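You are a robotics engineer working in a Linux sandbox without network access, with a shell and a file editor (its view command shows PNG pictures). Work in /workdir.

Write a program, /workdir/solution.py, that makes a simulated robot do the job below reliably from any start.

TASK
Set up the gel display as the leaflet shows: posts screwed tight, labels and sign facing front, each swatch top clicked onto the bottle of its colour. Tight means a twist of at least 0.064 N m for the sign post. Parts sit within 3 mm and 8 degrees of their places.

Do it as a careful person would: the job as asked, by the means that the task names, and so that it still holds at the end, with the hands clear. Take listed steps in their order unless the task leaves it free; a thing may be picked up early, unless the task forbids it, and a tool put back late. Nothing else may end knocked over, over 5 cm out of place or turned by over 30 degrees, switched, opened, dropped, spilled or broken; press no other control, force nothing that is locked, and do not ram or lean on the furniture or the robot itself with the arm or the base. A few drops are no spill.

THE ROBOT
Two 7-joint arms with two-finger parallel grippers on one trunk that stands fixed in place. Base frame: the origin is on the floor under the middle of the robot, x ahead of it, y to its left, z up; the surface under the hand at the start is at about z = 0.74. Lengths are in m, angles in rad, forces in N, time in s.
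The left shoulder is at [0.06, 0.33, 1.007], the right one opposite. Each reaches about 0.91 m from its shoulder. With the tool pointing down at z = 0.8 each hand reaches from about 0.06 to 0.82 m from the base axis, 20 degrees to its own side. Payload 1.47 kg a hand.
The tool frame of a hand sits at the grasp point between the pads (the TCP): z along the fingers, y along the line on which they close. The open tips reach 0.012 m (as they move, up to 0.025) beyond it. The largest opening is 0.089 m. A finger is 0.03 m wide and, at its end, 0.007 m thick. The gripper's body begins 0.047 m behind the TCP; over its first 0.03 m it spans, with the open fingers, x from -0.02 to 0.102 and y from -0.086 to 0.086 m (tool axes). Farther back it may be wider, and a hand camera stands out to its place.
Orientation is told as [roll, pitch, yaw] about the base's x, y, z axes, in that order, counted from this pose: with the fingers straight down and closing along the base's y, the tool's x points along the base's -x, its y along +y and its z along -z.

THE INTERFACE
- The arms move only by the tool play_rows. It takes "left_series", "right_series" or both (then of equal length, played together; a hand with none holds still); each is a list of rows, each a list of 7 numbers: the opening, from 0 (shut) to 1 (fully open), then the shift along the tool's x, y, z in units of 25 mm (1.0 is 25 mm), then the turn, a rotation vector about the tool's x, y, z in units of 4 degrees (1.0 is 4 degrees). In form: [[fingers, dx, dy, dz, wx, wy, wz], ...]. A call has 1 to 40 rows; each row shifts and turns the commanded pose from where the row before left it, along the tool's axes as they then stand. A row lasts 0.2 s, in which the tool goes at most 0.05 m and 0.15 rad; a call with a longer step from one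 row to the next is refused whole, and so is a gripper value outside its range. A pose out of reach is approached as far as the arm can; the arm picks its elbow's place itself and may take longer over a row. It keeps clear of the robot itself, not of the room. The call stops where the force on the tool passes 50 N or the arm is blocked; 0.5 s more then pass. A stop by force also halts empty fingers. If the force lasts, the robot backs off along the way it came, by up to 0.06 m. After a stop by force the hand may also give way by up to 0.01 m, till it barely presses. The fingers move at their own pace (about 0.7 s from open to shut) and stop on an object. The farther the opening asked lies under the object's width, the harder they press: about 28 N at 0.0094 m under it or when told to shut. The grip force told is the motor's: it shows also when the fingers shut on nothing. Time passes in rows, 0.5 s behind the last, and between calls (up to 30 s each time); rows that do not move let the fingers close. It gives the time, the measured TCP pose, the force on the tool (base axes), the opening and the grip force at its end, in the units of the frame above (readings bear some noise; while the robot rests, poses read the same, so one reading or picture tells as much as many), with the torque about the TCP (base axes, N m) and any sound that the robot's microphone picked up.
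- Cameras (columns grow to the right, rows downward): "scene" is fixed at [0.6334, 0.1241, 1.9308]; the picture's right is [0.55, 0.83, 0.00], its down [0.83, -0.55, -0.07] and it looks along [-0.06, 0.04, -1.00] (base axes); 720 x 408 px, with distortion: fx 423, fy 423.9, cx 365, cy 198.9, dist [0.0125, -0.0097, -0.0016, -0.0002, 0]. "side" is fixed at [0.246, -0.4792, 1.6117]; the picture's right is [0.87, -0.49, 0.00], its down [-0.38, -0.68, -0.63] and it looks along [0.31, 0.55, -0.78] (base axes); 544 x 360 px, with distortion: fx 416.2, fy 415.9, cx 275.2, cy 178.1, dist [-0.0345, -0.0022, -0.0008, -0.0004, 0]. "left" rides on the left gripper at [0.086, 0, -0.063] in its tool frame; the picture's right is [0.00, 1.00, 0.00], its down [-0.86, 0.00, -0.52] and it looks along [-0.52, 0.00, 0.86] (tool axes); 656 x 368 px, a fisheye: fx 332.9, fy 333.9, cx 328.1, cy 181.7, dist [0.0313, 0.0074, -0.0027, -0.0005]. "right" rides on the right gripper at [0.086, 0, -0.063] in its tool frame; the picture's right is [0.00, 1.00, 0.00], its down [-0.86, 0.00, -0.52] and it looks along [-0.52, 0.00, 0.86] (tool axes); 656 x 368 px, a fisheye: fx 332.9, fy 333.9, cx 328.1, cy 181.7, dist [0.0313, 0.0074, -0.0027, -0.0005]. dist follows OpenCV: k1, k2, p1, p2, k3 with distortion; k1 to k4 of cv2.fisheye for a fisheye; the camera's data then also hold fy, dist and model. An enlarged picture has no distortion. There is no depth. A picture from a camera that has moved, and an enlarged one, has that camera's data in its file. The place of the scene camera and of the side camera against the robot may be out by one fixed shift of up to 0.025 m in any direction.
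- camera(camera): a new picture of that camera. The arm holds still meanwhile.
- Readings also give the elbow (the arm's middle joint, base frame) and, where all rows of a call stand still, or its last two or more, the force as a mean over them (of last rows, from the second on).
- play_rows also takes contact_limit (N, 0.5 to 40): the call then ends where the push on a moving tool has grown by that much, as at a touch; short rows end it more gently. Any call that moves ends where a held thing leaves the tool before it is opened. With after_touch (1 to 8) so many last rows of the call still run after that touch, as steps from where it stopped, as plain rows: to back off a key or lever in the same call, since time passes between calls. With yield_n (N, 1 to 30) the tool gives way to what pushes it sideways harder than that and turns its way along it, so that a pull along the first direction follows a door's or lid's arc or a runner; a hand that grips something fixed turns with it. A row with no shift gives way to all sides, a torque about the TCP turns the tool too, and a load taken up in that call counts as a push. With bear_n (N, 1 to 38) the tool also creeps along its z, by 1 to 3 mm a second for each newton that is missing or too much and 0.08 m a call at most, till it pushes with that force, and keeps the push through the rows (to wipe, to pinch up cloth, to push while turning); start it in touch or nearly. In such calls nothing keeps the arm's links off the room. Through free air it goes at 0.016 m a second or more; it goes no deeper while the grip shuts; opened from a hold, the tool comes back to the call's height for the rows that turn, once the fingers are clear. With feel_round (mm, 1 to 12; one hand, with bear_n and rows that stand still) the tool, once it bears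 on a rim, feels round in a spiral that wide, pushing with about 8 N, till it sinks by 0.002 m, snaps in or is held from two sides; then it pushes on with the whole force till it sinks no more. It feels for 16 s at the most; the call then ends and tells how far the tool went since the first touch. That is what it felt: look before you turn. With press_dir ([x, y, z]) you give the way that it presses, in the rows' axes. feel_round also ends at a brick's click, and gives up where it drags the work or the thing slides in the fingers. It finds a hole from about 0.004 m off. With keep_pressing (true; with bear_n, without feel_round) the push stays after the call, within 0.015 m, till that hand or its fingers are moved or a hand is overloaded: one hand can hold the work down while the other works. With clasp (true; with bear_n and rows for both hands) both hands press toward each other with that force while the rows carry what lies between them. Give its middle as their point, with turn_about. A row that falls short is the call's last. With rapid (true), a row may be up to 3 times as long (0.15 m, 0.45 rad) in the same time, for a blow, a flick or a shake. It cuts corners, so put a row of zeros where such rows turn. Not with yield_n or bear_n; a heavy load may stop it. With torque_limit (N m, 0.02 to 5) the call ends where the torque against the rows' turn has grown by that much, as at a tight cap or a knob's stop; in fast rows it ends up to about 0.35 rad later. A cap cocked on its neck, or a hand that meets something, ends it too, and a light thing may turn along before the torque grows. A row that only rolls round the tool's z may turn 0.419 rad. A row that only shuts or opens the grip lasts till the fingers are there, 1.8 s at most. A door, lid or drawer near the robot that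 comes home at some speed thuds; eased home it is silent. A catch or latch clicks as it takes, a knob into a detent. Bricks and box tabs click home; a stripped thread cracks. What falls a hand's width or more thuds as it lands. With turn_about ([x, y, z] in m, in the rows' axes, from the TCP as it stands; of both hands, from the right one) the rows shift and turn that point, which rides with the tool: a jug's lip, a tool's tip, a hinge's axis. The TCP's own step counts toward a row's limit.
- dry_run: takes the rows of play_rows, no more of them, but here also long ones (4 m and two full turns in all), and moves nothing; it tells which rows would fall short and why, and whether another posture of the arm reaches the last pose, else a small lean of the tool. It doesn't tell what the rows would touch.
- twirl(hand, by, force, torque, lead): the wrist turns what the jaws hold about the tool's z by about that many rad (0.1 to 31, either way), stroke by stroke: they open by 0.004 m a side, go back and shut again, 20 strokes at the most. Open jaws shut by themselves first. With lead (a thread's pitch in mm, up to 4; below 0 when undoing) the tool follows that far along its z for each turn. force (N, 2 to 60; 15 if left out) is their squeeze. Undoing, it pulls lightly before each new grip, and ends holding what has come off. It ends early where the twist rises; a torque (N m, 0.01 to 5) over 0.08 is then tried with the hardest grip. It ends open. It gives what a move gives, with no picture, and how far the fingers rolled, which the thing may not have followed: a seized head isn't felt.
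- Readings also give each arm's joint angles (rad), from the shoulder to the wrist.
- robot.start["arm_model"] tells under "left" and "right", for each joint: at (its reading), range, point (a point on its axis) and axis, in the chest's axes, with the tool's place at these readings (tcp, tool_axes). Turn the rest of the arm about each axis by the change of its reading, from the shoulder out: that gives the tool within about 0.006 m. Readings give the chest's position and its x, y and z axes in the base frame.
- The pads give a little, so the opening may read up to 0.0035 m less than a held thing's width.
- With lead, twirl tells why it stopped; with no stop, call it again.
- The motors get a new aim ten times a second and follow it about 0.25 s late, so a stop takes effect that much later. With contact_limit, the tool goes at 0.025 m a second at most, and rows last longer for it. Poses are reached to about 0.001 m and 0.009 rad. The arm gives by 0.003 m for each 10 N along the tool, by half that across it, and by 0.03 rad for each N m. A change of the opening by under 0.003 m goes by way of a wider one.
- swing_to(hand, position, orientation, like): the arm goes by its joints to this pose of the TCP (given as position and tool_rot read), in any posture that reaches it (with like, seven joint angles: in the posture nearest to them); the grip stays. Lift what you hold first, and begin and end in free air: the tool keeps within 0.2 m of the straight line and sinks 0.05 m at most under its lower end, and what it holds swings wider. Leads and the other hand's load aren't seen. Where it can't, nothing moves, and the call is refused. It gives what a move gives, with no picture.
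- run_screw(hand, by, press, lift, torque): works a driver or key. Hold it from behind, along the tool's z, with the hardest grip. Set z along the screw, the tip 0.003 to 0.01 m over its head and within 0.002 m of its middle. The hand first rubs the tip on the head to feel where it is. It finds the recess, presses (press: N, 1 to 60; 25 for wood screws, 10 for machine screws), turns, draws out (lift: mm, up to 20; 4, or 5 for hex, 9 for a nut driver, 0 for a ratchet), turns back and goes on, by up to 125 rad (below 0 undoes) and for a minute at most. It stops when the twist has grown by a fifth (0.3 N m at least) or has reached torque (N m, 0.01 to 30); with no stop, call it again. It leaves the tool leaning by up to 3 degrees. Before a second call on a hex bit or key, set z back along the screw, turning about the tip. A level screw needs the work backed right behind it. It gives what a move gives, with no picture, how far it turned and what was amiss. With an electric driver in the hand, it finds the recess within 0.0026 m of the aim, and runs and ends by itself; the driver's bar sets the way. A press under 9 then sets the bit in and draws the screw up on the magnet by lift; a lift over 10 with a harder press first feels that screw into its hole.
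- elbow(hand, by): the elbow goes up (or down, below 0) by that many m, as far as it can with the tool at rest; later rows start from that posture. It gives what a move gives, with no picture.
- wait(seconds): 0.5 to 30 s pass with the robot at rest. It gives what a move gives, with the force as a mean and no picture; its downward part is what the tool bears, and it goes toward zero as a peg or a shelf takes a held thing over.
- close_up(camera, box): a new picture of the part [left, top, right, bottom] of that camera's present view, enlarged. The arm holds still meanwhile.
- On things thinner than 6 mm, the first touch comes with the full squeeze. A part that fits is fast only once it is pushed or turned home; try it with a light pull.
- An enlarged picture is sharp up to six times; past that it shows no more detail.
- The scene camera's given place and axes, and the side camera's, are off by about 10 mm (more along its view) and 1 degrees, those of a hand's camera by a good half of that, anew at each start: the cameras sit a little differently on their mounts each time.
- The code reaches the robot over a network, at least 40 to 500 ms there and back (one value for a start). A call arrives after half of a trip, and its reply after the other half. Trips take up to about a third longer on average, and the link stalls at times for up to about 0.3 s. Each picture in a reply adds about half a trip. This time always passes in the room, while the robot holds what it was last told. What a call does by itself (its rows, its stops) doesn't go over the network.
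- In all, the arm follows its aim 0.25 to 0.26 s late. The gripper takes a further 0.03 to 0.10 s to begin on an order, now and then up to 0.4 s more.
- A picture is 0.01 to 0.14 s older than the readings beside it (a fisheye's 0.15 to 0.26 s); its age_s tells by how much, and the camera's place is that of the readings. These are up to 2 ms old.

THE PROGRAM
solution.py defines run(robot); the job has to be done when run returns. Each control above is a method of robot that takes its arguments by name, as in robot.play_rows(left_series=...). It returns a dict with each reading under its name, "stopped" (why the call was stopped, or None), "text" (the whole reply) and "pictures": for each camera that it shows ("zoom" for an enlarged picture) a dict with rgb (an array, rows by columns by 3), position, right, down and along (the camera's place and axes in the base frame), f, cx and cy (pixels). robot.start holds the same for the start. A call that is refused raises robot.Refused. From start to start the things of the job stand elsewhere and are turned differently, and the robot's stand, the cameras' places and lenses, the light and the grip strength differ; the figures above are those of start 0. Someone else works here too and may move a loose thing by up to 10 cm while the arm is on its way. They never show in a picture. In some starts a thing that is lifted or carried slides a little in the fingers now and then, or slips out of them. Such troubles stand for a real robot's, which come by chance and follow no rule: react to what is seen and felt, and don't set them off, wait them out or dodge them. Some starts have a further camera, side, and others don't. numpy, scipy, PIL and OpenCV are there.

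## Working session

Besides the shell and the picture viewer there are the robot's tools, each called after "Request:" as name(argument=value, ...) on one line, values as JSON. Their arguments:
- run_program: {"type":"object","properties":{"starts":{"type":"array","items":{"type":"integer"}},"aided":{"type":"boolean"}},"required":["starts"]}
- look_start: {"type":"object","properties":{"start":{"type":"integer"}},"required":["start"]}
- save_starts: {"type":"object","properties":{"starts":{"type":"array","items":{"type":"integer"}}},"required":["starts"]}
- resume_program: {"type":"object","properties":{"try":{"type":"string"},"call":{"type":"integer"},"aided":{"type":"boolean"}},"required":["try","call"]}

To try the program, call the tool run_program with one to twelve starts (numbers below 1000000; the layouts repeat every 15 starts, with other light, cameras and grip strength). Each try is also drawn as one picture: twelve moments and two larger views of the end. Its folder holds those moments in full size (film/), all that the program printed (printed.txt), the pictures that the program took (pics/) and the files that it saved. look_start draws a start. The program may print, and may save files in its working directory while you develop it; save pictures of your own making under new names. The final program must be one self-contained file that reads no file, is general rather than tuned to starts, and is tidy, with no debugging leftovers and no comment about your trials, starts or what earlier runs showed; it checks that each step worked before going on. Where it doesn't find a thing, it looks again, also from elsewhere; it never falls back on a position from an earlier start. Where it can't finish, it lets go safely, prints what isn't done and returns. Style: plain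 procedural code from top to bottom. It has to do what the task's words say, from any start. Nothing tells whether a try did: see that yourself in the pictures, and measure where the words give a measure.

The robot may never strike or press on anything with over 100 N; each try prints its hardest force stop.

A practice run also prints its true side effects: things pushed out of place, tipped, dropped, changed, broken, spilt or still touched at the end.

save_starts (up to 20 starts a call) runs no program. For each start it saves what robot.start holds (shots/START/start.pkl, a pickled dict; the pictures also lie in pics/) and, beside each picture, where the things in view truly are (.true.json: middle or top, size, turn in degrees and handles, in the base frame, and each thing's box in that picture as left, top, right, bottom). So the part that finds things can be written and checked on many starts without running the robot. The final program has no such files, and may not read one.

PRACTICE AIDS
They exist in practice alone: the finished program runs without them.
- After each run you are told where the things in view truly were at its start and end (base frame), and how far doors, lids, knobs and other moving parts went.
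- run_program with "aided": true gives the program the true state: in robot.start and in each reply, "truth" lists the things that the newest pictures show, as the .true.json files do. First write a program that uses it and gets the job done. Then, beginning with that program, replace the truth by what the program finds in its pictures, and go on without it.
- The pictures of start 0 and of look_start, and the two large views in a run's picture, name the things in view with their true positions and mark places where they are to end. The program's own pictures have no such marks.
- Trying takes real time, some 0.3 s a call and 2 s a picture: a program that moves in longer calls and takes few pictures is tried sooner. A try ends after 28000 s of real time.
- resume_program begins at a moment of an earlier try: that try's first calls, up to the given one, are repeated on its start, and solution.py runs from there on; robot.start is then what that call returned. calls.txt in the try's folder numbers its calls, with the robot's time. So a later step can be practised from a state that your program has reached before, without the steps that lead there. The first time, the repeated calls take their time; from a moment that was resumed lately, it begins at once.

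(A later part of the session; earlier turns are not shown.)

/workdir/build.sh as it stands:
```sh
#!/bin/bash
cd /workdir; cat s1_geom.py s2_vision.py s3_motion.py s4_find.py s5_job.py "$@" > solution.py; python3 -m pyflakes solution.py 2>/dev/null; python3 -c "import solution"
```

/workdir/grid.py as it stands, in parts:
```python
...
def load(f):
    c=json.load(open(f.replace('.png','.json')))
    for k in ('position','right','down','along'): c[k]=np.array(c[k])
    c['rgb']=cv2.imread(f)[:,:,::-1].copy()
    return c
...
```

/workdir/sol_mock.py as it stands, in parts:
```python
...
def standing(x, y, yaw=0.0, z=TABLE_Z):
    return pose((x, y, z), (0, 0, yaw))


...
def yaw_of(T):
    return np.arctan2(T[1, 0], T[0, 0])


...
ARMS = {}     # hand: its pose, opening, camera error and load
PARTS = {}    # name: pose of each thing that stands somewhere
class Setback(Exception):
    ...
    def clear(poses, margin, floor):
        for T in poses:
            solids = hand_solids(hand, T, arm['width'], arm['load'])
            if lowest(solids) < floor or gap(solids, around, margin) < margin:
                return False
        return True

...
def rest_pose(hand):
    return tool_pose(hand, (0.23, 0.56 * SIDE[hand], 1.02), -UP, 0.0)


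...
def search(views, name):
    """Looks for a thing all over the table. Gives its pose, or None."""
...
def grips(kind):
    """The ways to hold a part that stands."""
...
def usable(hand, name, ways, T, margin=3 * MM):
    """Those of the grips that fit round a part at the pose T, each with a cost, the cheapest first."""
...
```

```bash
cd /workdir && grep "SETBACK\|LAID\|AFTER\|ROLLED\|RECOV\|Error\|<roll" runs/036_*/debug.txt | cut -c1-230 | sed 's/runs.036_//'
```

```text
start140/debug.txt: 105  389.2 LAID red top side 1 gap 12.0 axis.n -0.07 (490.7 -79.9 757.9 y-86.5 l119.9)
start140/debug.txt: 108  412.4   play_rows play<touch_down<roll_clear {'contact_limit': 1.5} z 0.7916 F [-0.4, 0.4, -0.4] w 0.0 stopped=stopped in row 9 (right hand): the force on the tool changed by as much as was asked;
start140/debug.txt: 109  417.3   play_rows play<press<roll_clear {'bear_n': 3} z 0.7862 F [-1.3, -1.2, 3.5] w 0.0
start140/debug.txt: 111  422.3 ROLLED True
start140/debug.txt: 119  443.3 AFTER gap 29.0 axis.n -0.44 (489.6 -100.4 752.0 y-61.9 l89.5)
start140/debug.txt: 145  546.4 RECOVERED (427.1 -291.6 740.0 y27.9 l0.0)
start140/debug.txt: 183  685.9 LAID green top side 3 gap 1.5 axis.n 0.77 (473.6 106.0 756.2 y-143.8 l113.4)
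start140/debug.txt: 186  707.8   play_rows play<touch_down<roll_clear {'contact_limit': 1.5} z 0.7915 F [-0.3, -0.3, 0.2] w 0.0 stopped=stopped in row 10 (right hand): the force on the tool changed by as much as was asked
start140/debug.txt: 187  712.7   play_rows play<press<roll_clear {'bear_n': 3} z 0.7743 F [0.2, 0.2, 0.0] w 0.0
start140/debug.txt: 189  717.7 ROLLED True
start140/debug.txt: 197  738.7 AFTER gap 1.5 axis.n 0.77 (473.5 105.8 756.2 y-145.1 l113.5)
start140/debug.txt: 227  859.1 RECOVERED (425.5 286.6 751.8 y39.0 l90.0)
start140/debug.txt: 267  998.7 LAID purple top side 1 gap -1.3 axis.n 0.75 (542.9 -61.6 756.6 y45.5 l113.5)
start140/debug.txt: 270 1020.5   play_rows play<touch_down<roll_clear {'contact_limit': 1.5} z 0.7913 F [0.0, -0.2, 0.5] w 0.0 stopped=stopped in row 7 (right hand): the force on the tool changed by as much as was asked; 
start140/debug.txt: 271 1025.4   play_rows play<press<roll_clear {'bear_n': 3} z 0.788 F [0.9, 0.2, 2.2] w 0.0
start140/debug.txt: 273 1030.5 ROLLED True
start140/debug.txt: 281 1052.0 AFTER gap 12.1 axis.n 0.47 (535.6 -77.7 756.0 y47.1 l112.3)
start140/debug.txt: 309 1157.9 RECOVERED (401.7 -236.2 751.4 y-165.1 l89.8)
start140/debug.txt: 346 1280.3 LAID red top side 3 gap 2.8 axis.n 0.67 (432.5 108.7 758.0 y172.5 l114.5)
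start140/debug.txt: 349 1301.4   play_rows play<touch_down<roll_clear {'contact_limit': 1.5} z 0.7919 F [-0.1, 0.7, -0.2] w 0.0001 stopped=stopped in row 10 (right hand): the force on the tool changed by as much as was as
start140/debug.txt: 350 1306.2   play_rows play<press<roll_clear {'bear_n': 3} z 0.7777 F [-0.3, 0.4, 0.6] w 0.0001
start140/debug.txt: 352 1311.2 ROLLED True
start140/debug.txt: 360 1332.2 AFTER gap 2.8 axis.n 0.66 (432.6 108.8 756.2 y29.6 l113.9)
start140/debug.txt: 388 1450.4 RECOVERED (405.1 225.4 752.9 y147.4 l89.9)
start140/debug.txt:AssertionError
start140/debug.txt:AssertionError
start141/debug.txt: 101  370.7 LAID red top side 1 gap 3.0 axis.n 0.23 (450.6 63.5 757.0 y103.0 l117.9)
start141/debug.txt: 105  394.3   play_rows play<touch_down<roll_clear {'contact_limit': 1.5} z 0.7919 F [-0.1, -0.1, 0.2] w 0.0 stopped=stopped in row 9 (right hand): the force on the tool changed by as much as was asked;
start141/debug.txt: 106  399.1   play_rows play<press<roll_clear {'bear_n': 3} z 0.7855 F [0.8, 0.7, 1.1] w 0.0
start141/debug.txt: 108  404.0 ROLLED True
start141/debug.txt: 116  423.9 AFTER gap 18.8 axis.n -0.24 (446.4 82.3 752.7 y123.4 l93.2)
start141/debug.txt: 147  549.4 RECOVERED (428.0 277.9 740.0 y-4.0 l0.0)
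start141/debug.txt: 163  600.3 SETBACK the green top is not rightly in the right hand check_hold<pick_up<trial<traced<attempt<attempt<work<carry_on<carry_on
start141/debug.txt: 223  796.8 LAID purple top side 1 gap 1.5 axis.n 0.2 (422.2 49.6 752.9 y105.1 l94.0)
start141/debug.txt: 226  820.0   play_rows play<touch_down<roll_clear {'contact_limit': 1.5} z 0.7887 F [0.6, -0.3, 0.7] w 0.0001 stopped=stopped in row 8 (right hand): the force on the tool changed by as much as was aske
start141/debug.txt: 227  824.8   play_rows play<press<roll_clear {'bear_n': 3} z 0.7888 F [0.0, 1.0, 3.3] w 0.0001
start141/debug.txt: 229  829.8 ROLLED True
start141/debug.txt: 237  849.9 AFTER gap 21.6 axis.n 0.1 (411.1 67.0 756.0 y81.7 l111.2)
start141/debug.txt: 269  979.2 RECOVERED (369.9 247.0 740.0 y56.0 l0.0)
start141/debug.txt:AssertionError
start141/debug.txt: 336 1229.8 LAID green top side 1 gap 2.5 axis.n 0.41 (448.5 61.2 756.1 y-148.1 l110.5)
start141/debug.txt: 340 1254.0   play_rows play<touch_down<roll_clear {'contact_limit': 1.5} z 0.7911 F [-0.4, 0.4, 0.5] w 0.0002 stopped=stopped in row 9 (right hand): the force on the tool changed by as much as was aske
start141/debug.txt: 341 1258.8   play_rows play<press<roll_clear {'bear_n': 3} z 0.7881 F [-0.2, -0.2, 2.6] w 0.0002
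start141/debug.txt: 343 1263.7 ROLLED True
start141/debug.txt: 351 1283.8 AFTER gap 19.1 axis.n -0.04 (441.7 78.2 756.4 y131.6 l114.4)
start141/debug.txt: 382 1406.7 RECOVERED (462.0 222.7 740.0 y94.1 l0.0)
start141/debug.txt: 420 1526.3 LAID purple top side 2 gap 0.8 axis.n 0.76 (363.3 -92.5 756.2 y136.5 l114.1)
start141/debug.txt: 423 1548.9   play_rows play<touch_down<roll_clear {'contact_limit': 1.5} z 0.791 F [-0.2, -1.1, 0.8] w 0.0003 stopped=stopped in row 8 (left hand): the force on the tool changed by as much as was asked
start141/debug.txt: 424 1553.9   play_rows play<press<roll_clear {'bear_n': 3} z 0.7882 F [0.0, -0.7, 1.6] w 0.0003
start141/debug.txt: 426 1558.8 ROLLED True
start141/debug.txt: 434 1581.1 AFTER gap 12.6 axis.n 0.48 (348.5 -95.3 757.2 y165.2 l118.1)
start141/debug.txt: 465 1701.0 RECOVERED (430.8 -296.7 752.5 y3.2 l90.2)
```

```bash
cd /workdir && export OMP_NUM_THREADS=1 && cat mock2.py && cat genlay.py | head -60 && cat mock.py | head -80
```

```text
"""Kinematic stand-in for the robot with perfect vision, to try the planners offline."""
import pickle,json,sys,time,numpy as np,traceback
from scipy.spatial.transform import Rotation as R
import sol_mock as S
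L=pickle.load(open('/workdir/layouts2.pkl','rb'))
class Robot:
    class Refused(Exception): pass
    def __init__(s,i):
        s.start=pickle.load(open(f'/workdir/shots/{i%15}/start.pkl','rb'));s.T={};s.w={};s.rows=0;s.calls=0;s.want=0
        for h in S.HANDS:
            s.T[h]=S.pose(s.start[h+'_position']);s.T[h][:3,:3]=S.DOWN;s.w[h]=0.0885
    def reply(s):
        s.calls+=1;r={'stopped':None,'text':'rose to the torque','t':s.rows*.2,'heard':'snap'}
        for h in S.HANDS:
            r[h+'_position']=s.T[h][:3,3].copy();r[h+'_tool_rot']=R.from_matrix(s.T[h][:3,:3]@S.DOWN).as_euler('xyz');r[h+'_width']=s.w[h];r[h+'_joint angles']=S.posture_for(h,s.T[h])
        return r
    def play_rows(s,**k):
        for h in S.HANDS:
            for row in k.get(h+'_series',[]):
                d=np.array(row[1:4])*.025;w=np.array(row[4:])*np.radians(4)
                assert np.linalg.norm(d)<.05 and np.linalg.norm(w)<.15,row
                s.T[h]=s.T[h]@S.pose(d,w);s.w[h]=row[0]*.0885 or s.want;s.rows+=1
            if h+'_series' in k and k.get('contact_limit',9)<4 and not any(k[h+'_series'][-1][1:]): s.T[h]=S.shifted(s.T[h],.03*S.UP)
        return s.reply()
    def swing_to(s,hand,position,orientation,like):
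        s.T[hand]=S.pose(position);s.T[hand][:3,:3]=R.from_euler('xyz',orientation).as_matrix()@S.DOWN;return s.reply()
    def wait(s,**k): return s.reply()
    def elbow(s,**k): return s.reply()
    def twirl(s,**k): return s.reply()
    def close_up(s,camera,box):
        C=s.T[camera]@S.MOUNT if camera in s.T else np.eye(4);s.calls+=1
        return {'pictures':{'zoom':dict(rgb=np.zeros((9,9,3),np.uint8),f=500,cx=4,cy=4,position=C[:3,3],right=C[:3,0],down=C[:3,1],along=C[:3,2])}}
S.refine=lambda kind,views,T,*a:(T,1.0)
S.first_sight=lambda view,name:S.PARTS[name]
S.fallen_pose=lambda views,name:(S.PARTS[name],1.0)
_mr=S.make_room
S.make_room=lambda robot,name:(OUT.append('ROOM'),_mr(robot,name))
_pr=S.plan_rescue
S.plan_rescue=lambda *a:(OUT.append('resc'),_pr(*a))[1]
S.align=lambda shape,views,place,spread,*a:(np.zeros(len(spread)),1.0)
S.label_side=lambda views,T,s:T
S.nail_side=lambda views,T,s:T
S.table_grey=lambda v:np.ones(3)
S.fit_load=lambda robot,hand,eyes,b=0:(S.ARMS[hand]['load']['pose'],1.0,[S.look(robot,e,S.box_of('plinth')) for e in eyes])
S.survey=lambda robot:[[S.rest(robot,h) for h in S.HANDS],S.audit(robot)]
_see=S.see_at_place
S.see_at_place=lambda robot,hand,name,views,least:(S.at_place(name) and _see(robot,hand,name,views,least)) or (S.look_at(robot, hand, name, 0.22, 0.7) if 0 else False)
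def attempt(step,*a):
    try: step(*a);return True
    except Exception as x: OUT.append('FAIL '+repr(x)+' @'+'>'.join(f.name for f in traceback.extract_tb(x.__traceback__)[2:]));return step is S.carry_on
S.attempt=attempt
S.print=lambda *a:None
_close=S.close_on
OUT=[]
def close_on(robot,hand,name,way):
    robot.want=way['width'];w=name.split()
    OUT.append(f"{w[0][:3]}{w[-1][0].upper()}{hand[0] if (hand=='left')!=(w[-1] in('bottle','riser')) else ''}"+(f"{np.degrees(way['cost']):.0f}" if way['cost'] else ''))
    _close(robot,hand,name,way)
S.close_on=close_on
EXTRA={}
def one(i):
    tag=i;i,_,ex=i.partition(':');i=int(i)
    if L[i] is None: return f'{i} none'
    S.PARTS.clear();S.FITTED.clear();S.TIGHT.clear();OUT.clear();r=Robot(i);t0=time.time();rng=np.random.default_rng(i)
    def bearings(robot):
        S.PARTS.update(L[i])
        for n in S.THINGS:
            if n not in S.PARTS and 'top' in n: S.PARTS[n]=S.standing(.5+.05*S.THINGS.index(n)%4,-.4)
            if n in S.PARTS and 'top' in n: S.PARTS[n]=S.standing(*S.PARTS[n][:2,3],rng.uniform(-3,3))
        exec(ex,vars(S))
        for h in S.HANDS: S.calibrate(robot,h)
    S.get_bearings=bearings
    try: S.run(r);e=''
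    except S.Setback as x: e='FAIL '+str(x)+' @'+'>'.join(f.name for f in traceback.extract_tb(x.__traceback__)[2:])
    P=S.PARTS['plinth']
    return f"{i} P({P[0,3]:.2f},{P[1,3]:.2f},{np.degrees(S.yaw_of(P)):.0f}) {' '.join(OUT)} t={r.rows*.2:.0f} calls={r.calls} cpu={time.time()-t0:.0f} {e}"
if __name__=='__main__':
    from multiprocessing import Pool
    with Pool(2) as p:
        for o in p.imap(one,sys.argv[1:]): print(o,flush=True)
"""new layouts drawn like the known ones -> layouts2.pkl (mock2.py runs them)"""
import pickle,numpy as np,itertools
import solution as S
L=pickle.load(open('layouts.pkl','rb'))[:15] if isinstance(pickle.load(open('layouts.pkl','rb')),list) else None
G=('holder','sign',*S.POSTS)
def body(n,T): return S.placed(S.SHAPES[S.kind_of(n)]['solids'][:1],T)
gs={}
for l in L:
    for a,b in itertools.combinations(l,2):
        if a in G and b in G: continue
        k=tuple(sorted((S.kind_of(a),S.kind_of(b))));gs[k]=min(gs.get(k,1),S.gap(body(a,l[a]),body(b,l[b]),.1))
print({k:round(v*1000) for k,v in gs.items() if v<.06})
rng=np.random.default_rng(0);out=[]
while len(out)<240:
    base=L[rng.integers(15)];off=base['leaflet'][:3,3]+[rng.uniform(-.02,.02),rng.uniform(-.03,.03),0]
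    new={'leaflet':S.standing(*off[:2],S.yaw_of(base['leaflet']))}
    def rel(n):
        l=L[rng.integers(15)];return l,S.shifted(l[n],(off-l['leaflet'][:3,3])*(.6,1,0))
    def free(d): return all(S.gap(body(n,T),body(m,U),.1)>=min(.03,.8*gs.get(tuple(sorted((S.kind_of(n),S.kind_of(m)))),0)) for n,T in d.items() for m,U in new.items())
    ok=True
    for n in ('holder','plinth','riser',*S.THINGS[7:]):
        for _ in range(60):
            l,T=rel(n);j=.015 if n=='holder' else .03
            T=S.swivelled(S.shifted(T,[*rng.uniform(-j,j,2),0]),rng.uniform(-.1,.1) if n=='holder' else rng.uniform(-.3,.3)+(rng.integers(4)*np.pi/2 if rng.random()<.3 else 0))
            d={m:T@S.inv(l['holder'])@l[m] for m in G} if n=='holder' else {n:T}
            if free(d) and -.48<T[1,3]<.61: new.update(d);break
        else: ok=False;break
    if ok: out.append(new)
pickle.dump(out,open('layouts2.pkl','wb'))
for n in ('plinth','riser','sign'): p=np.array([l[n][:2,3] for l in out]);print(n,p.min(0).round(2),p.max(0).round(2))
"""Kinematic stand-in for the robot with perfect vision, to try the planners offline."""
import pickle,json,sys,time,numpy as np,traceback
from scipy.spatial.transform import Rotation as R
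import solution as S
L=pickle.load(open('/workdir/layouts.pkl','rb'))
class Robot:
    class Refused(Exception): pass
    def __init__(s,i):
        s.start=pickle.load(open(f'/workdir/shots/{i}/start.pkl','rb'));s.T={};s.w={};s.rows=0;s.calls=0;s.want=0
        for h in S.HANDS:
            s.T[h]=S.pose(s.start[h+'_position']);s.T[h][:3,:3]=S.DOWN;s.w[h]=0.0885
    def reply(s):
        s.calls+=1;r={'stopped':None,'text':'rose to the torque','t':s.rows*.2,'heard':'snap'}
        for h in S.HANDS:
            r[h+'_position']=s.T[h][:3,3].copy();r[h+'_tool_rot']=R.from_matrix(s.T[h][:3,:3]@S.DOWN).as_euler('xyz');r[h+'_width']=s.w[h];r[h+'_joint angles']=S.posture_for(h,s.T[h])
        return r
    def play_rows(s,**k):
        for h in S.HANDS:
            for row in k.get(h+'_series',[]):
                d=np.array(row[1:4])*.025;w=np.array(row[4:])*np.radians(4)
                assert np.linalg.norm(d)<.05 and np.linalg.norm(w)<.15,row
                s.T[h]=s.T[h]@S.pose(d,w);s.w[h]=row[0]*.0885 or s.want;s.rows+=1
            if h+'_series' in k and k.get('contact_limit',9)<4 and not any(k[h+'_series'][-1][1:]): s.T[h]=S.shifted(s.T[h],.03*S.UP)
        return s.reply()
    def swing_to(s,hand,position,orientation,like):
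        s.T[hand]=S.pose(position);s.T[hand][:3,:3]=R.from_euler('xyz',orientation).as_matrix()@S.DOWN;return s.reply()
    def wait(s,**k): return s.reply()
    def elbow(s,**k): return s.reply()
    def twirl(s,**k): return s.reply()
    def close_up(s,camera,box):
        C=s.T[camera]@S.MOUNT if camera in s.T else np.eye(4);s.calls+=1
        return {'pictures':{'zoom':dict(rgb=np.zeros((9,9,3),np.uint8),f=500,cx=4,cy=4,position=C[:3,3],right=C[:3,0],down=C[:3,1],along=C[:3,2])}}
S.refine=lambda kind,views,T,*a:(T,1.0)
S.first_sight=lambda view,name:S.PARTS[name]
S.fallen_pose=lambda views,name:(S.PARTS[name],1.0)
_mr=S.make_room
S.make_room=lambda robot,name:(OUT.append('ROOM'),_mr(robot,name))
_pr=S.plan_rescue
S.plan_rescue=lambda *a:(OUT.append('resc'),_pr(*a))[1]
S.align=lambda shape,views,place,spread,*a:(np.zeros(len(spread)),1.0)
S.label_side=lambda views,T,s:T
S.nail_side=lambda views,T,s:T
S.table_grey=lambda v:np.ones(3)
S.fit_load=lambda robot,hand,eyes,b=0:(S.ARMS[hand]['load']['pose'],1.0,[S.look(robot,e,S.box_of('plinth')) for e in eyes])
S.survey=lambda robot:[[S.rest(robot,h) for h in S.HANDS],S.audit(robot)]
_see=S.see_at_place
S.see_at_place=lambda robot,hand,name,views,least:(S.at_place(name) and _see(robot,hand,name,views,least)) or (S.look_at(robot, hand, name, 0.22, 0.7) if 0 else False)
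def attempt(step,*a):
    try: step(*a);return True
    except Exception as x: OUT.append('FAIL '+repr(x)+' @'+'>'.join(f.name for f in traceback.extract_tb(x.__traceback__)[2:]));return step is S.carry_on
S.attempt=attempt
S.print=lambda *a:None
_close=S.close_on
OUT=[]
def close_on(robot,hand,name,way):
    robot.want=way['width'];w=name.split()
    OUT.append(f"{w[0][:3]}{w[-1][0].upper()}{hand[0] if (hand=='left')!=(w[-1] in('bottle','riser')) else ''}"+(f"{np.degrees(way['cost']):.0f}" if way['cost'] else ''))
    _close(robot,hand,name,way)
S.close_on=close_on
EXTRA={}
def one(i):
    tag=i;i,_,ex=i.partition(':');i=int(i)
    if L[i] is None: return f'{i} none'
    S.PARTS.clear();S.FITTED.clear();S.TIGHT.clear();OUT.clear();r=Robot(i);t0=time.time();rng=np.random.default_rng(i)
    def bearings(robot):
        S.PARTS.update(L[i])
        for n in S.THINGS:
            if n not in S.PARTS and 'top' in n: S.PARTS[n]=S.standing(.5+.05*S.THINGS.index(n)%4,-.4)
            if n in S.PARTS and 'top' in n: S.PARTS[n]=S.standing(*S.PARTS[n][:2,3],rng.uniform(-3,3))
        exec(ex,vars(S))
        for h in S.HANDS: S.calibrate(robot,h)
    S.get_bearings=bearings
    try: S.run(r);e=''
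    except S.Setback as x: e='FAIL '+str(x)+' @'+'>'.join(f.name for f in traceback.extract_tb(x.__traceback__)[2:])
    P=S.PARTS['plinth']
    return f"{i} P({P[0,3]:.2f},{P[1,3]:.2f},{np.degrees(S.yaw_of(P)):.0f}) {' '.join(OUT)} t={r.rows*.2:.0f} calls={r.calls} cpu={time.time()-t0:.0f} {e}"
if __name__=='__main__':
    from multiprocessing import Pool
    with Pool(2) as p:
        for o in p.imap(one,sys.argv[1:]): print(o,flush=True)
```

```bash
cd /workdir && cat s4_find.py
```

```text
# ---------------------------------------------------------------- finding the parts

BACK_ROW = ('red', 'orange', 'yellow', 'green')
FRONT_ROW = ('teal', 'blue', 'purple', 'pink')
POSTS = ('first post', 'second post')
STEPS = (*POSTS, 'riser', *(f'{colour} {kind}' for row in (BACK_ROW, FRONT_ROW) for kind in ('bottle', 'top')
                            for colour in row), 'sign')
THINGS = ('leaflet', 'plinth', 'riser', 'holder', 'sign', *POSTS,
          *(f'{colour} {kind}' for kind in ('bottle', 'top') for colour in BACK_ROW + FRONT_ROW))
TABLE_MIDDLE = np.array([0.66, 0.08, TABLE_Z])
LOOKOUTS = ((0.42, 0.12), (0.42, 0.45), (0.75, 0.45), (0.72, 0.12), (0.75, -0.25), (0.42, -0.25))

# The share of its edges that a part shows at the least where it is truly found.
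SURE = {'plinth': 0.65, 'riser': 0.72, 'sign': 0.7, 'post': 0.65, 'bottle': 0.6, 'top': 0.65, 'fallen': 0.58}

SCENE = {'error': np.eye(4), 'tied': False}    # what takes the scene camera's given pose to its true one
FITTED = []                                    # the parts that are in their places
TIGHT = []                                     # the posts that are screwed tight
RULED_OUT = []                                 # names and places of sightings that a nearer look didn't bear out


def colour_of(name):
    paint = SHAPES[kind_of(name)]['solids'][0]['paint']
    return name.split()[0] if kind_of(name) in ('bottle', 'top') else paint


def table_grey(view):
    """The colour of the table in a picture that shows much of it."""
    rgb = chart([view], TABLE_MIDDLE, 0.4, 0.01)
    rgb = rgb[0]['rgb'][rgb[1]]
    return np.median(rgb[np.ptp(rgb, axis=1) < 0.2 * rgb.max(1)], 0)


def support(position, but):
    """The height of what lies under a place."""
    heights = [TABLE_Z]
    for name in {'holder', 'plinth', 'riser'}.intersection(PARTS) - {but}:
        body = solids_of(name)[0]
        top = body['corners'][:, 2].max()
        if (body['planes'] @ (*position[:2], top - 2 * MM, 1)).max() < 0:
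            heights.append(top)
    return max(heights)


def toppled(kind, angles):
    """A small part's poses on the origin, with its axis at these angles (degrees) from the upright."""
    sides, step = {'bottle': (4, 15), 'top': (4, 20), 'post': (1, 4)}[kind]
    laid = [resting(kind, pose(turn=(lean, 0, 0)) @ spun(side * np.pi / 2))
            for lean in np.radians(angles) for side in range(sides)]
    return [spun(np.radians(yaw)) @ T for T in laid for yaw in range(0, 360, step)]


def postures(name, position, lying=False):
    """The poses in which a thing may stand at a place, or a small part may lie there."""
    kind = kind_of(name)
    z = TABLE_Z if kind in ('leaflet', 'holder', 'plinth') else support(position, name)
    if lying:
        poses = [shifted(T, z * UP) for T in toppled(kind, (92, 113) if kind == 'top' else (90,))]
    else:
        yaws = {'leaflet': range(-111, -68, 3), 'bottle': range(-135, -45, 15), 'top': (0, 90), 'post': (0,),
                'sign': range(0, 360, 4)}.get(kind, range(0, 180, 4))
        poses = [standing(0, 0, np.radians(yaw), z) for yaw in yaws]
    return [shifted(T, (position - middle_of(kind, T)) * (1, 1, 0)) for T in poses]


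def lookalikes(name, kinds=()):
    """The solids of the known things that could be taken for this one or hide it, and of those of these kinds."""
    alike = [other for other in PARTS if other != name and
             (kind_of(other) in ('leaflet', 'sign', *kinds) or colour_of(other) == colour_of(name))]
    return [body for other in alike for body in solids_of(other)]


def sightings(views, name):
    """The places on the table that show most of a thing's paint."""
    cell, radius = 3 * MM, SHAPES[kind_of(name)]['solids'][0]['radius']
    flat, known = chart(views, TABLE_MIDDLE + 0.02 * UP, 0.66, cell)
    table = np.uint8(known & painted(flat['rgb'] / flat['grey'], 'grey'))
    _, regions, sizes, _ = cv2.connectedComponentsWithStats(cv2.morphologyEx(table, cv2.MORPH_OPEN, np.ones((7, 7))))
    table = np.pad(np.uint8(regions == np.argmax(np.r_[0, sizes[1:, cv2.CC_STAT_AREA]])), 40)
    table = cv2.morphologyEx(table, cv2.MORPH_CLOSE, np.ones((61, 61)))[40:-40, 40:-40]
    amount = np.uint8(known & slender(painted(flat['rgb'] / flat['grey'], colour_of(name)), kind_of(name), cell))
    for screen in lookalikes(name) + flat['screens']:
        fill(amount, flat, screen['corners'], 0)
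    _, patches, sizes, _ = cv2.connectedComponentsWithStats(amount)
    amount[sizes[patches, cv2.CC_STAT_AREA] * cell ** 2 > (4 * radius) ** 2] = 0
    amount = cv2.GaussianBlur(np.float32(amount & table), (0, 0), min(radius / 2.5, 0.04) / cell)
    v, u = np.indices(amount.shape) - len(amount) // 2
    places = TABLE_MIDDLE + np.stack([u, -v, 0 * u], -1) * cell
    amount[(places[..., 0] < 0.2) | (places[..., 0] > 1.1) | (places[..., 1] < -0.52) | (places[..., 1] > 0.66)] = 0
    found = []
    while len(found) < 5 and amount.max() > 0.01:
        found.append(places[np.unravel_index(amount.argmax(), amount.shape)])
        amount[norm(places - found[-1]) < max(radius, 0.03)] = 0
    return found


def outline_at(views, name, place, reach, lying=False):
    """How a thing best fits its paints near a place: its pose, the area that this explains, and its share."""
    kind, screens = kind_of(name), lookalikes(name, SMALL if lying else ())
    for within in (reach, 0.025):
        T, area, share = best(matches(views, kind, colour_of(name), postures(name, place, lying), within, screens))
        place = middle_of(kind, T)
    return T, area, share


def search(views, name):
    """Looks for a thing all over the table. Gives its pose, or None."""
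    kind, places = kind_of(name), sightings(views, name)
    reach = max(0.6 * SHAPES[kind]['solids'][0]['radius'], 0.03)
    found = [outline_at(views, name, place, reach) for place in places]
    if kind not in SMALL:
        for k, (T, area, _) in enumerate(found):
            T, share = best(refine(kind, views, turned, 0.01, 0.05, 0.015, surroundings(name))
                            for turned in ((T, T @ HALF_TURN) if kind == 'plinth' else (T,)))
            found[k] = T, area * share ** 3, share
    elif not any(share > 0.3 for _, _, share in found):
        found += [outline_at(views, name, place, reach, True) for place in places]
    ruled_out = [place for other, place in RULED_OUT if other == name]
    found = [(T, area) for T, area, share in found if share > (0.1 if kind in SMALL else 0.5)
             and all(norm(place - T[:3, 3]) > 0.01 for place in ruled_out)]
    return best(found)[0] if found else None


def overview(robot):
    """The scene camera's picture of the table, with both hands out of the way."""
    for hand in HANDS:
        rest(robot, hand)
    size = np.array(robot.start['pictures']['scene']['rgb'].shape[1::-1])
    tiles = [close_up(robot, 'scene', np.r_[size * corner, size * corner + size * 0.53])
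             for corner in itertools.product((0, 0.47), repeat=2)]
    view = chart([dict(tile, pose=tile['given']) for tile in tiles], TABLE_MIDDLE, 0.72, 1.3 * MM)[0]
    view.update(given=view['pose'], pose=SCENE['error'] @ view['pose'])
    view['grey'] = table_grey(view)
    return view


def find_all(view, names):
    for name in names:
        PARTS.pop(name, None)
    for name in names:
        T = search([view], name)
        if T is not None:
            PARTS[name] = T


def tie_scene(view, seen_at):
    """Corrects the scene camera's place, so that the plinth which it saw lies where the hands found it."""
    middle = pose(PARTS['plinth'][:3, 3])
    seen_at = min((seen_at, seen_at @ HALF_TURN), key=lambda T: apart(T, PARTS['plinth'])[1])
    rough = PARTS['plinth'] @ inv(seen_at) @ view['pose'] @ inv(view['given'])

    def error(p):
        return middle @ pose(p[:3], p[3:]) @ inv(middle) @ rough

    p, _ = align(SHAPES['plinth'], [view], lambda p, _: inv(error(p) @ view['given']) @ PARTS['plinth'],
                 (0.01, 0.01, 0.02, 0.005, 0.005, 0.01), 0.008, surroundings('plinth'))
    SCENE['error'] = error(p)
    view['pose'] = SCENE['error'] @ view['given']


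def relocate(name, T):
    """Notes a thing's new pose; what is fitted to the plinth goes with it."""
    if name == 'plinth':
        for fitted in FITTED:
            PARTS[fitted] = T @ inv(PARTS['plinth']) @ PARTS[fitted]
    PARTS[name] = T


def nearer_hand(robot, position):
    """Chooses the hand for a place, and takes the other out of its way."""
    hand = HANDS[int(position[1] < 0)]
    rest(robot, other_hand(hand))
    if twisted(hand):
        rest(robot, hand)
    return hand


def look_at(robot, hand, name, distance, slant, border=0.01, **wishes):
    travel(robot, hand, viewpoint(hand, box_of(name), distance, slant, but=[name], **wishes))
    return look(robot, hand, box_of(name), border)


def calibrate(robot, hand):
    """Finds how the hand's camera sits on its mount, and the plinth's pose, from five sides."""
    rest(robot, other_hand(hand))
    views = [look_at(robot, hand, 'plinth', distance, slant, 0.02, roll=roll) for roll, distance, slant in
             ((-2.2, 0.25, 0.55), (-1.1, 0.32, 0.85), (0, 0.25, 0.3), (1.1, 0.22, 0.85), (2.2, 0.3, 0.55))]

    def fit(T):
        return T, *align(SHAPES['plinth'], views,
                         lambda p, view: inv(view['pose'] @ pose(p[:3], p[3:6])) @ T @ standing(*p[6:], 0),
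                         (0.006, 0.006, 0.012, 0.012, 0.012, 0.012, 0.02, 0.02, 0.1), 0.02, surroundings('plinth'))

    T, p, share = max(map(fit, (PARTS['plinth'], PARTS['plinth'] @ HALF_TURN)), key=lambda found: found[2])
    if share < 0.8:
        raise Setback(f'the {hand} camera could not be set on the plinth')
    ARMS[hand]['error'] = ARMS[hand]['error'] @ pose(p[:3], p[3:6])
    ARMS[hand]['grey'] = np.median([table_grey(view) for view in views], 0)
    relocate('plinth', T @ standing(*p[6:], 0))


def sight_plinth(robot, hand):
    """Measures the plinth anew after it was touched."""
    view = look_at(robot, hand, 'plinth', 0.3, 0.5, 0.02)
    T, share = refine('plinth', [view], PARTS['plinth'], 5 * MM, 0.03, 0.01, surroundings('plinth'))
    if share < SURE['plinth']:
        raise Setback('the plinth has moved')
    relocate('plinth', T)


def seek(robot, names, last_seen):
    """Looks with the hands for what the scene camera didn't find: where it was last, then all over the table."""
    spots = [last_seen[name][:3, 3] for name in names if name in last_seen and name not in PARTS]
    for spot in spots + [np.array((x, y, TABLE_Z)) for x, y in LOOKOUTS]:
        missing = [name for name in names if name not in PARTS]
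        if not missing:
            return
        hand = nearer_hand(robot, spot)
        square = oblong(130, 130, 0) + (*spot[:2], TABLE_Z)
        travel(robot, hand, viewpoint(hand, square, 0.4, 0.35, but=PARTS))
        view = look(robot, hand, square, 0.15)
        find_all(dict(view, grey=table_grey(view)), missing)


def levels(T, eye):
    """The poses, on the table and on the holder, that look like this one from an eye."""
    ray = T[:3, 3] + 0.03 * UP - eye
    return [shifted(T, ray * (z - T[2, 3]) / ray[2]) for z in (TABLE_Z, TABLE_Z + 0.01)]


def approach_plinth(robot):
    """Measures the plinth roughly, by a hand's camera that is not yet set and so misjudges its height."""
    view = look_at(robot, 'left', 'plinth', 0.36, 0.4, 0.06)
    T = outline_at([dict(view, grey=table_grey(view))], 'plinth', PARTS['plinth'][:3, 3], 0.07)[0]
    T, share = best(refine('plinth', [view], turned, 0.01, 0.05, 0.015, rise=0.015) for turned in (T, T @ HALF_TURN))
    if share < SURE['plinth']:
        raise Setback('the plinth was not seen from near by')
    PARTS['plinth'] = levels(T, view['pose'][:3, 3])[0]


def get_bearings(robot):
    """Finds all things, and brings the three cameras to agree."""
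    SCENE['error'] = np.eye(4)
    scene = overview(robot)
    find_all(scene, ('leaflet', 'plinth'))
    seek(robot, ['plinth'], {})
    if 'plinth' not in PARTS:
        raise Setback('the plinth was not seen')
    seen_at = PARTS['plinth']
    approach_plinth(robot)
    tie_scene(scene, seen_at)
    find_all(scene, THINGS)
    seen_at = PARTS['plinth']
    for hand in HANDS:
        calibrate(robot, hand)
    scene = overview(robot)
    if refine('plinth', [scene], seen_at, 2 * MM, 0.01, 5 * MM, surroundings('plinth'))[1] < SURE['plinth']:
        raise Setback('the plinth has moved')
    tie_scene(scene, seen_at)
    find_all(scene, [name for name in THINGS if name != 'plinth'])
    SCENE['tied'] = True
    seek(robot, STEPS, {})


def label_side(views, T, screens):
    """A bottle's pose turned so that its front is the face on which writing shows, or None."""
    patch = np.array([[(x, -15.4, z) for x in np.linspace(-8.5, 8.5, 35)] for z in np.linspace(15, 30, 31)]) * MM
    fits = [(None, 0.05)]
    for view, quarter in itertools.product(views, range(4)):
        turned, eye = T @ spun(quarter * np.pi / 2), view['pose'][:3, 3]
        points = apply(turned, patch)
        facing = unit(points.mean((0, 1)) - eye) @ turned[:3, 1]
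        if facing > 0.25 and hidden(eye, points.reshape(-1, 3), screens + view['screens']).mean() < 0.2:
            rgb = sample(cv2.GaussianBlur(view['rgb'], (0, 0), 1), project(view, points)) / view['grey']
            light = rgb.mean(2)
            writing = np.mean(abs(light - cv2.GaussianBlur(light, (0, 0), 3))) / light.mean()
            if np.mean(np.ptp(rgb, axis=2) < 0.25 * rgb.max(2)) > 0.7:
                fits.append((turned, writing))
    return best(fits)[0]


def nail_side(views, T, screens):
    """A top's pose turned so that its nail fits the pictures, or None where that is in doubt."""
    fits = [refine('top', views, T @ spun(turn), MM, 0.3, 2 * MM, screens) for turn in np.arange(10) * np.pi / 5]
    T, share = best(fits)
    rival = max(other for turned, other in fits if apart(turned, T)[1] > 0.3)
    return T if share > max(rival + 0.035, SURE['top']) else None


def first_sight(view, name):
    """A part's rough pose in a picture of the place where it was seen, or None where its paint doesn't show."""
    kind, T = kind_of(name), PARTS[name]
    if kind in SMALL:
        fits = [outline_at([view], name, middle_of(kind, T), 0.025, lying) for lying in (False, True)]
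    else:
        fits = matches([view], kind, colour_of(name), [T], 0.025, lookalikes(name))
    T, area, _ = best(fits)
    return T if area > 0 else None


def measure_standing(robot, hand, name):
    """Measures a part that stands, from as many sides as it takes. Tells whether its place and front were made out."""
    kind, screens = kind_of(name), surroundings(name)
    distance, slant = {'bottle': (0.17, 0.7), 'top': (0.16, 0.85), 'post': (0.26, 0.9)}.get(kind, (0.27, 0.7))
    front = yaw_of(PARTS[name]) - np.pi / 2 if kind in ('bottle', 'sign') else -2.2 * SIDE[hand]
    spin = {'bottle': 0.2, 'top': 0, 'post': 0}.get(kind, 0.03)
    views = []
    for turn in (-0.5, 0.5, 0, 1) if kind == 'sign' else np.arange(4) * np.pi / 2 * SIDE[hand]:
        view = look_at(robot, hand, name, distance, slant, 0.01 if views else 0.025, bearing=front + turn)
        T = PARTS[name] if views else first_sight(view, name)
        if T is None or leans(T):
            break
        starts = [T]
        if kind in ('post', 'sign'):
            away = unit((T - view['pose'])[:3, 3] * (1, 1, 0))
            starts += levels(T, views[0]['pose'][:3, 3]) if views else [shifted(T, k * MM * away) for k in (-7, 7)]
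        T, share = best(refine(kind, views + [view], start, 3 * MM, spin, 4 * MM, screens) for start in starts)
        if share < (0.4 if kind == 'top' else SURE[kind]):
            continue
        views.append(view)
        PARTS[name] = T
        if kind == 'bottle':
            T = label_side(views, T, screens)
        elif len(views) < 2 and kind != 'riser':
            continue
        elif kind == 'top':
            T = nail_side(views, T, screens)
        if T is not None:
            PARTS[name] = refine(kind, views, T, MM, spin, 1.5 * MM, screens)[0]
            return True
    return False


def fallen_pose(views, name):
    """The pose of a small part that lies or leans anyhow, and its share of edges, from pictures of several sides."""
    kind, screens = kind_of(name), surroundings(name)
    eyes, middle = [view['pose'][:3, 3] for view in views], middle_of(kind, PARTS[name])
    turns = toppled(kind, {'bottle': (8, 30, 60, 75, 90, 105), 'top': (10, 30, 50, 70, 92, 113, 135, 160),
                           'post': (68, 80, 90, 100, 112)}[kind])
    for reach in (0.035, 0.008):
        poses = [shifted(T, middle - middle_of(kind, T)) for T in turns]
        found = zip(*(matches([view], kind, colour_of(name), poses, reach, lookalikes(name, SMALL)) for view in views))
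        starts = []
        for fits in sorted(found, key=lambda fits: -sum(area for _, area, _ in fits))[:10]:
            middles = [middle_of(kind, T) for T, _, _ in fits]
            if sum(area > 0 for _, area, _ in fits) > 1:
                starts.append(shifted(fits[0][0], crossing(eyes, middles) - middles[0]))
        if not starts:
            return None, 0.0
        middle = middle_of(kind, starts[0])
    for reach in (5 * MM, 3 * MM):
        T, share = best(refine(kind, views, start, 3 * MM, 0.2, reach, screens, 3 * MM, 0.2) for start in starts)
        starts = [T @ spun(k * np.pi / 4) for k in range(1 if kind == 'post' else 8)]
    above = foot_of(kind, T)[2] - TABLE_Z
    return shifted(T, -above * UP if above < 2 * MM else 0 * UP), share


def measure_fallen(robot, hand, name):
    """Measures a small part from three sides above it. Tells whether it was made out."""
    distance, border = (0.3, 0.07) if kind_of(name) == 'post' else (0.18, 0.035)
    views = [look_at(robot, hand, name, distance, 0.35, border, bearing=turn * SIDE[hand]) for turn in (-2.1, 0, 2.1)]
    T, share = fallen_pose(views, name)
    if share > SURE['fallen']:
        PARTS[name] = T
    return share > SURE['fallen']


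def inspect(robot, hand, name):
    """Measures a loose part from near by. Tells whether it stands, with its front known."""
    seen_at = PARTS[name][:3, 3]
    if measure_standing(robot, hand, name):
        return True
    if kind_of(name) not in SMALL or not measure_fallen(robot, hand, name):
        RULED_OUT.append((name, seen_at))
        raise Setback(f'the {name} is not where it was seen')
    return False


# ---------------------------------------------------------------- checking the display


def base_of(name):
    """The part that carries this one."""
    colour = colour_of(name)
    return f'{colour} bottle' if kind_of(name) == 'top' else 'riser' if colour in BACK_ROW else 'plinth'


def goal_of(name):
    """A part's place on the display, as the leaflet shows it."""
    kind, colour, P = kind_of(name), colour_of(name), PARTS['plinth']
    if kind == 'top':
        x, y, z = apply(PARTS[base_of(name)], (0, 0, 0.062))
        return standing(x, y, yaw_of(P), z)
    if colour in BACK_ROW:
        x, y = apply(PARTS['riser'], (SLOTS_X[BACK_ROW.index(colour)] * MM, 0, 0))[:2]
        return standing(x, y, yaw_of(P), TABLE_Z + 0.056)
    if kind == 'bottle':
        return P @ pose(np.array([SLOTS_X[FRONT_ROW.index(colour)], FRONT_Y, 14]) * MM)
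    if kind == 'post':
        return P @ pose(np.array([*STUDS[POSTS.index(name)], 22 if name in TIGHT else 25]) * MM)
    return P @ pose(np.array((0, BACK_Y, 22) if kind == 'riser' else (0, STUDS[0][1], 172)) * MM)


def goals_of(name):
    """A part's place, in each of the turns that look alike."""
    count = {'post': 8, 'riser': 2}.get(kind_of(name), 1)
    return [goal_of(name) @ spun(2 * np.pi * k / count) for k in range(count)]


def off_goal(name, T):
    """How far a pose is from a part's place: sideways, in height and in angle."""
    off = (T - goal_of(name))[:3, 3]
    turned = lean_of(T) if kind_of(name) == 'post' else min(apart(T, goal)[1] for goal in goals_of(name))
    return norm(off[:2]), off[2], turned


def at_place(name):
    """Whether a part stands at its place, however well."""
    return (name in PARTS and base_of(name) in ('plinth', *FITTED)
            and norm((PARTS[name] - goal_of(name))[:3, 3]) < 0.011 and lean_of(PARTS[name]) < 0.4)


def sits_well(name, turn=0.12):
    aside, high, turned = off_goal(name, PARTS[name])
    return aside < 4 * MM and high < 3 * MM and turned < turn


def shows(view, name):
    """Whether most of a part lies in a picture, and not behind a hand."""
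    corners = box_of(name)
    return np.mean(inside(view, project(view, corners)) & ~hidden(view['pose'][:3, 3], corners, view['screens'])) > 0.6


def see_at_place(robot, hand, name, views, least):
    """Looks for a part at its place: in these pictures, then in a new one from the front. Tells whether it is there."""
    kind = kind_of(name)
    spin = {'post': 0, 'bottle': 0.05, 'top': 0.05}.get(kind, 0.01)
    PARTS[name] = goal_of(name)
    for again in (True, False):
        rise = 1.5 * MM if sum(shows(view, name) for view in views) > 1 and kind != 'post' else 0
        for height in (0, 5 * MM):
            start = shifted(goal_of(name), height * UP)
            T, share = refine(kind, views, start, 1.5 * MM, spin, 4 * MM, surroundings(name), rise)
            if share > least:
                PARTS[name] = T
                return True
        if again:
            views = [look_at(robot, hand, name, 0.22, 0.7, bearing=yaw_of(PARTS['plinth']) - np.pi / 2)]
    del PARTS[name]
    return False


def audit(robot):
    """Looks over the display from the front and strikes off what doesn't sit well. Gives the parts that are on it."""
    front = yaw_of(PARTS['plinth']) - np.pi / 2
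    hand = nearer_hand(robot, apply(PARTS['plinth'], (0, -0.3, 0)))
    coming = [name for name in STEPS if name not in FITTED][:1]
    box = np.vstack([box_of('plinth'), *(box_of(name, goal_of(name)) for name in FITTED + coming)])
    views = []
    for turn in (-0.5, 0.5):
        travel(robot, hand, viewpoint(hand, box, 0.36, 0.85, front + turn, but=PARTS))
        views.append(look(robot, hand, box))
    T, share = refine('plinth', views, PARTS['plinth'], 5 * MM, 0.03, 0.01, surroundings('plinth'))
    if share < SURE['plinth']:
        raise Setback('the plinth has moved')
    relocate('plinth', T)
    there = []
    for name in sorted(FITTED + coming, key=STEPS.index):
        last_seen = PARTS.get(name)
        if base_of(name) in ('plinth', *there) and see_at_place(robot, hand, name, views, 0.75):
            there.append(name)
        elif last_seen is not None:
            PARTS[name] = last_seen
    FITTED[:] = [name for name in FITTED if name in there and (name in TIGHT or sits_well(name))]
    TIGHT[:] = [name for name in TIGHT if name in FITTED]
    return there


def out_of_view(scene, name):
    """Whether a part stands, for all that is known, where the scene camera doesn't see it."""
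    if name not in PARTS or any(other == name for other, _ in RULED_OUT):
        return False
    return not sample(scene['rgb'], project(scene, box_of(name))).any(1).all()


def survey(robot):
    """Finds anew the plinth, what stands on it and what is still loose."""
    scene, last_seen = overview(robot), dict(PARTS)
    T, share = refine('plinth', [scene], PARTS['plinth'], 0.01, 0.1, 0.03, surroundings('plinth'))
    if share < SURE['plinth']:
        T = search([scene], 'plinth')
    if T is None:
        raise Setback('the plinth was not seen')
    relocate('plinth', T)
    there = audit(robot)
    loose = [name for name in STEPS if name not in there]
    find_all(scene, [name for name in loose if not out_of_view(scene, name)])
    seek(robot, loose, last_seen)
    if not all(name in PARTS for name in loose):
        RULED_OUT.clear()
        find_all(scene, [name for name in loose if name not in PARTS])
```

```bash
cd /workdir && export OMP_NUM_THREADS=1 && ./build.sh && mkdir -p old/c10a && cp s?_*.py old/c10a/ && cp solution.py sol_mock.py && cat > t56.py <<'EOF'
import pickle,numpy as np,itertools
import sol_mock as S
L=pickle.load(open('layouts2.pkl','rb'))
L0=pickle.load(open('layouts.pkl','rb'))
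for h in S.HANDS: S.ARMS[h]=dict(pose=S.rest_pose(h),width=.0885,load=None)
print([ (round(l['riser'][0,3],2),round(l['riser'][1,3],2),round(np.degrees(S.yaw_of(l['riser'])))%180) for l in L0[:15] if l])
# map of riser reach alone: for each distance from the left shoulder and yaw relative to the radial line, is there a grip?
for d in (.80,.84,.86,.88,.90,.92,.94):
    row=[]
    for rel in range(0,180,10):
        a=.2;S.PARTS.clear();T=S.standing(.06+d*np.cos(a),.33+d*np.sin(a),a+np.radians(rel));S.PARTS['riser']=T
        row.append(len(S.usable('left','riser',S.grips('riser'),T)))
    print(d,row)
EOF
python3 t56.py
```

```text
[(np.float64(0.83), np.float64(0.53), 106), (np.float64(0.84), np.float64(0.46), 73), (np.float64(0.88), np.float64(0.39), 151), (np.float64(0.87), np.float64(0.25), 15), (np.float64(0.9), np.float64(0.51), 127), (np.float64(0.86), np.float64(0.38), 96), (np.float64(0.78), np.float64(0.35), 84), (np.float64(0.8), np.float64(0.14), 80), (np.float64(0.91), np.float64(0.28), 168), (np.float64(0.86), np.float64(0.43), 99), (np.float64(0.86), np.float64(0.52), 27), (np.float64(0.79), np.float64(0.54), 82), (np.float64(0.77), np.float64(0.33), 97), (np.float64(0.9), np.float64(0.25), 179), (np.float64(0.84), np.float64(0.36), 86)]
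0.8 [45, 45, 84, 78, 82, 72, 49, 31, 22, 21, 22, 31, 45, 71, 82, 78, 84, 45]
0.84 [36, 35, 55, 52, 48, 27, 16, 18, 16, 15, 16, 18, 16, 27, 48, 52, 55, 35]
0.86 [30, 30, 44, 36, 30, 14, 10, 11, 11, 12, 11, 11, 10, 14, 30, 36, 44, 30]
0.88 [24, 24, 35, 28, 13, 4, 4, 4, 4, 1, 4, 4, 4, 4, 13, 28, 35, 24]
0.9 [21, 19, 26, 16, 4, 0, 1, 0, 0, 0, 0, 0, 1, 0, 4, 16, 26, 19]
0.92 [15, 15, 16, 8, 0, 0, 0, 0, 0, 0, 0, 0, 0, 0, 0, 8, 16, 15]
0.94 [9, 9, 7, 1, 0, 0, 0, 0, 0, 0, 0, 0, 0, 0, 0, 1, 7, 9]
```

```bash
cd /workdir && python3 - <<'EOF'
import glob,re,collections,os
slips=collections.Counter();carr=collections.Counter();tries=0;withslip=0
for d in sorted(glob.glob('runs/*')):
    f=d+'/debug.txt'
    if not os.path.exists(f): continue
    t=open(f).read()
    if 'LAID' in t or 'DROP' in t or 'INSTALL' not in t: continue
    cur=None;ev=[];n=0
    for l in t.splitlines():
        m=re.search(r'close_on (left|right) (.*?) cost',l)
        if m: cur=m.group(2);carr[cur.split()[-1]]+=1;n+=1
        if 'SETBACK' in l and ('left the tool' in l or 'not rightly' in l or 'has slid' in l):
            k='out' if 'left the tool' in l else 'width' if 'not rightly' in l else 'slid'
            ev.append((cur,k));slips[(cur.split()[-1],k)]+=1
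    if n>10: tries+=1;withslip+=bool(ev)
    if ev: print(d[5:],n,ev)
print(tries,withslip,carr,slips)
EOF
for d in runs/031_*; do echo $d $(cat $d/printed.txt | cut -c1-100 | tr '\n' '|'); done
```

```text
018_start1 5 [('plinth', 'out')]
019_start1 5 [('plinth', 'out')]
021_start1 23 [('blue top', 'slid')]
022_start10 27 [('blue top', 'slid'), ('yellow top', 'out')]
022_start6 21 [('yellow top', 'out')]
024_start6 16 [('orange bottle', 'out')]
024_start9 26 [('pink bottle', 'width'), ('pink bottle', 'out'), ('pink top', 'out')]
026_start104 32 [('riser', 'out'), ('purple top', 'width'), ('purple top', 'width'), ('purple top', 'width'), ('purple top', 'width'), ('purple top', 'width'), ('purple top', 'width'), ('purple top', 'width')]
026_start106 28 [('green top', 'out')]
027_start101 27 [('purple top', 'out')]
027_start104 31 [('purple top', 'out'), ('purple top', 'out')]
027_start109 27 [('green top', 'slid')]
030_start125 25 [('riser', 'out')]
030_start128 29 [('purple bottle', 'width'), ('blue top', 'slid')]
45 12 Counter({'top': 408, 'bottle': 391, 'post': 215, 'riser': 91, 'plinth': 57, 'sign': 44}) Counter({('top', 'out'): 7, ('top', 'width'): 7, ('top', 'slid'): 4, ('plinth', 'out'): 2, ('bottle', 'out'): 2, ('bottle', 'width'): 2, ('riser', 'out'): 2})
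runs/031_start200 The display is set up.|
runs/031_start201 Setback: the blue top is not where it was seen|The display is set up.|
runs/031_start202 The display is set up.|
runs/031_start203 The display is set up.|
runs/031_start204 Setback: the teal top is not where it was seen|The display is set up.|
runs/031_start205 The display is set up.|
runs/031_start206 The display is set up.|
runs/031_start207 The display is set up.|
runs/031_start208 Setback: the pink top has slid in the right hand|The display is set up.|
runs/031_start209 Setback: the left hand was stopped: stopped in row 8 (left hand): the held thing left the tool; the|Setback: the riser has moved|Setback: the left hand was stopped: stopped in row 32 (left hand): the held thing left the tool; th|Setback: the right hand was stopped: stopped in row 15 (right hand): the held thing left the tool; |Setback: the pink top is not where it was seen|Setback: the pink top is not where it was seen|Setback: the pink top is not where it was seen|Setback: the pink top is not where it was seen|Not done: pink top, sign|
runs/031_start210 The display is set up.|
runs/031_start211 The display is set up.|
```

```bash
cd /workdir && ./build.sh && awk 'length>120{print FILENAME": "FNR}' solution.py; grep -n -i "trial\|debug\|start [0-9]\|open(\|pickle\|truth" solution.py; cp solution.py old/sol_037.py; md5sum solution.py
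```

```text
ce986d7ece8938de9d3241f0d1890a91  solution.py
```

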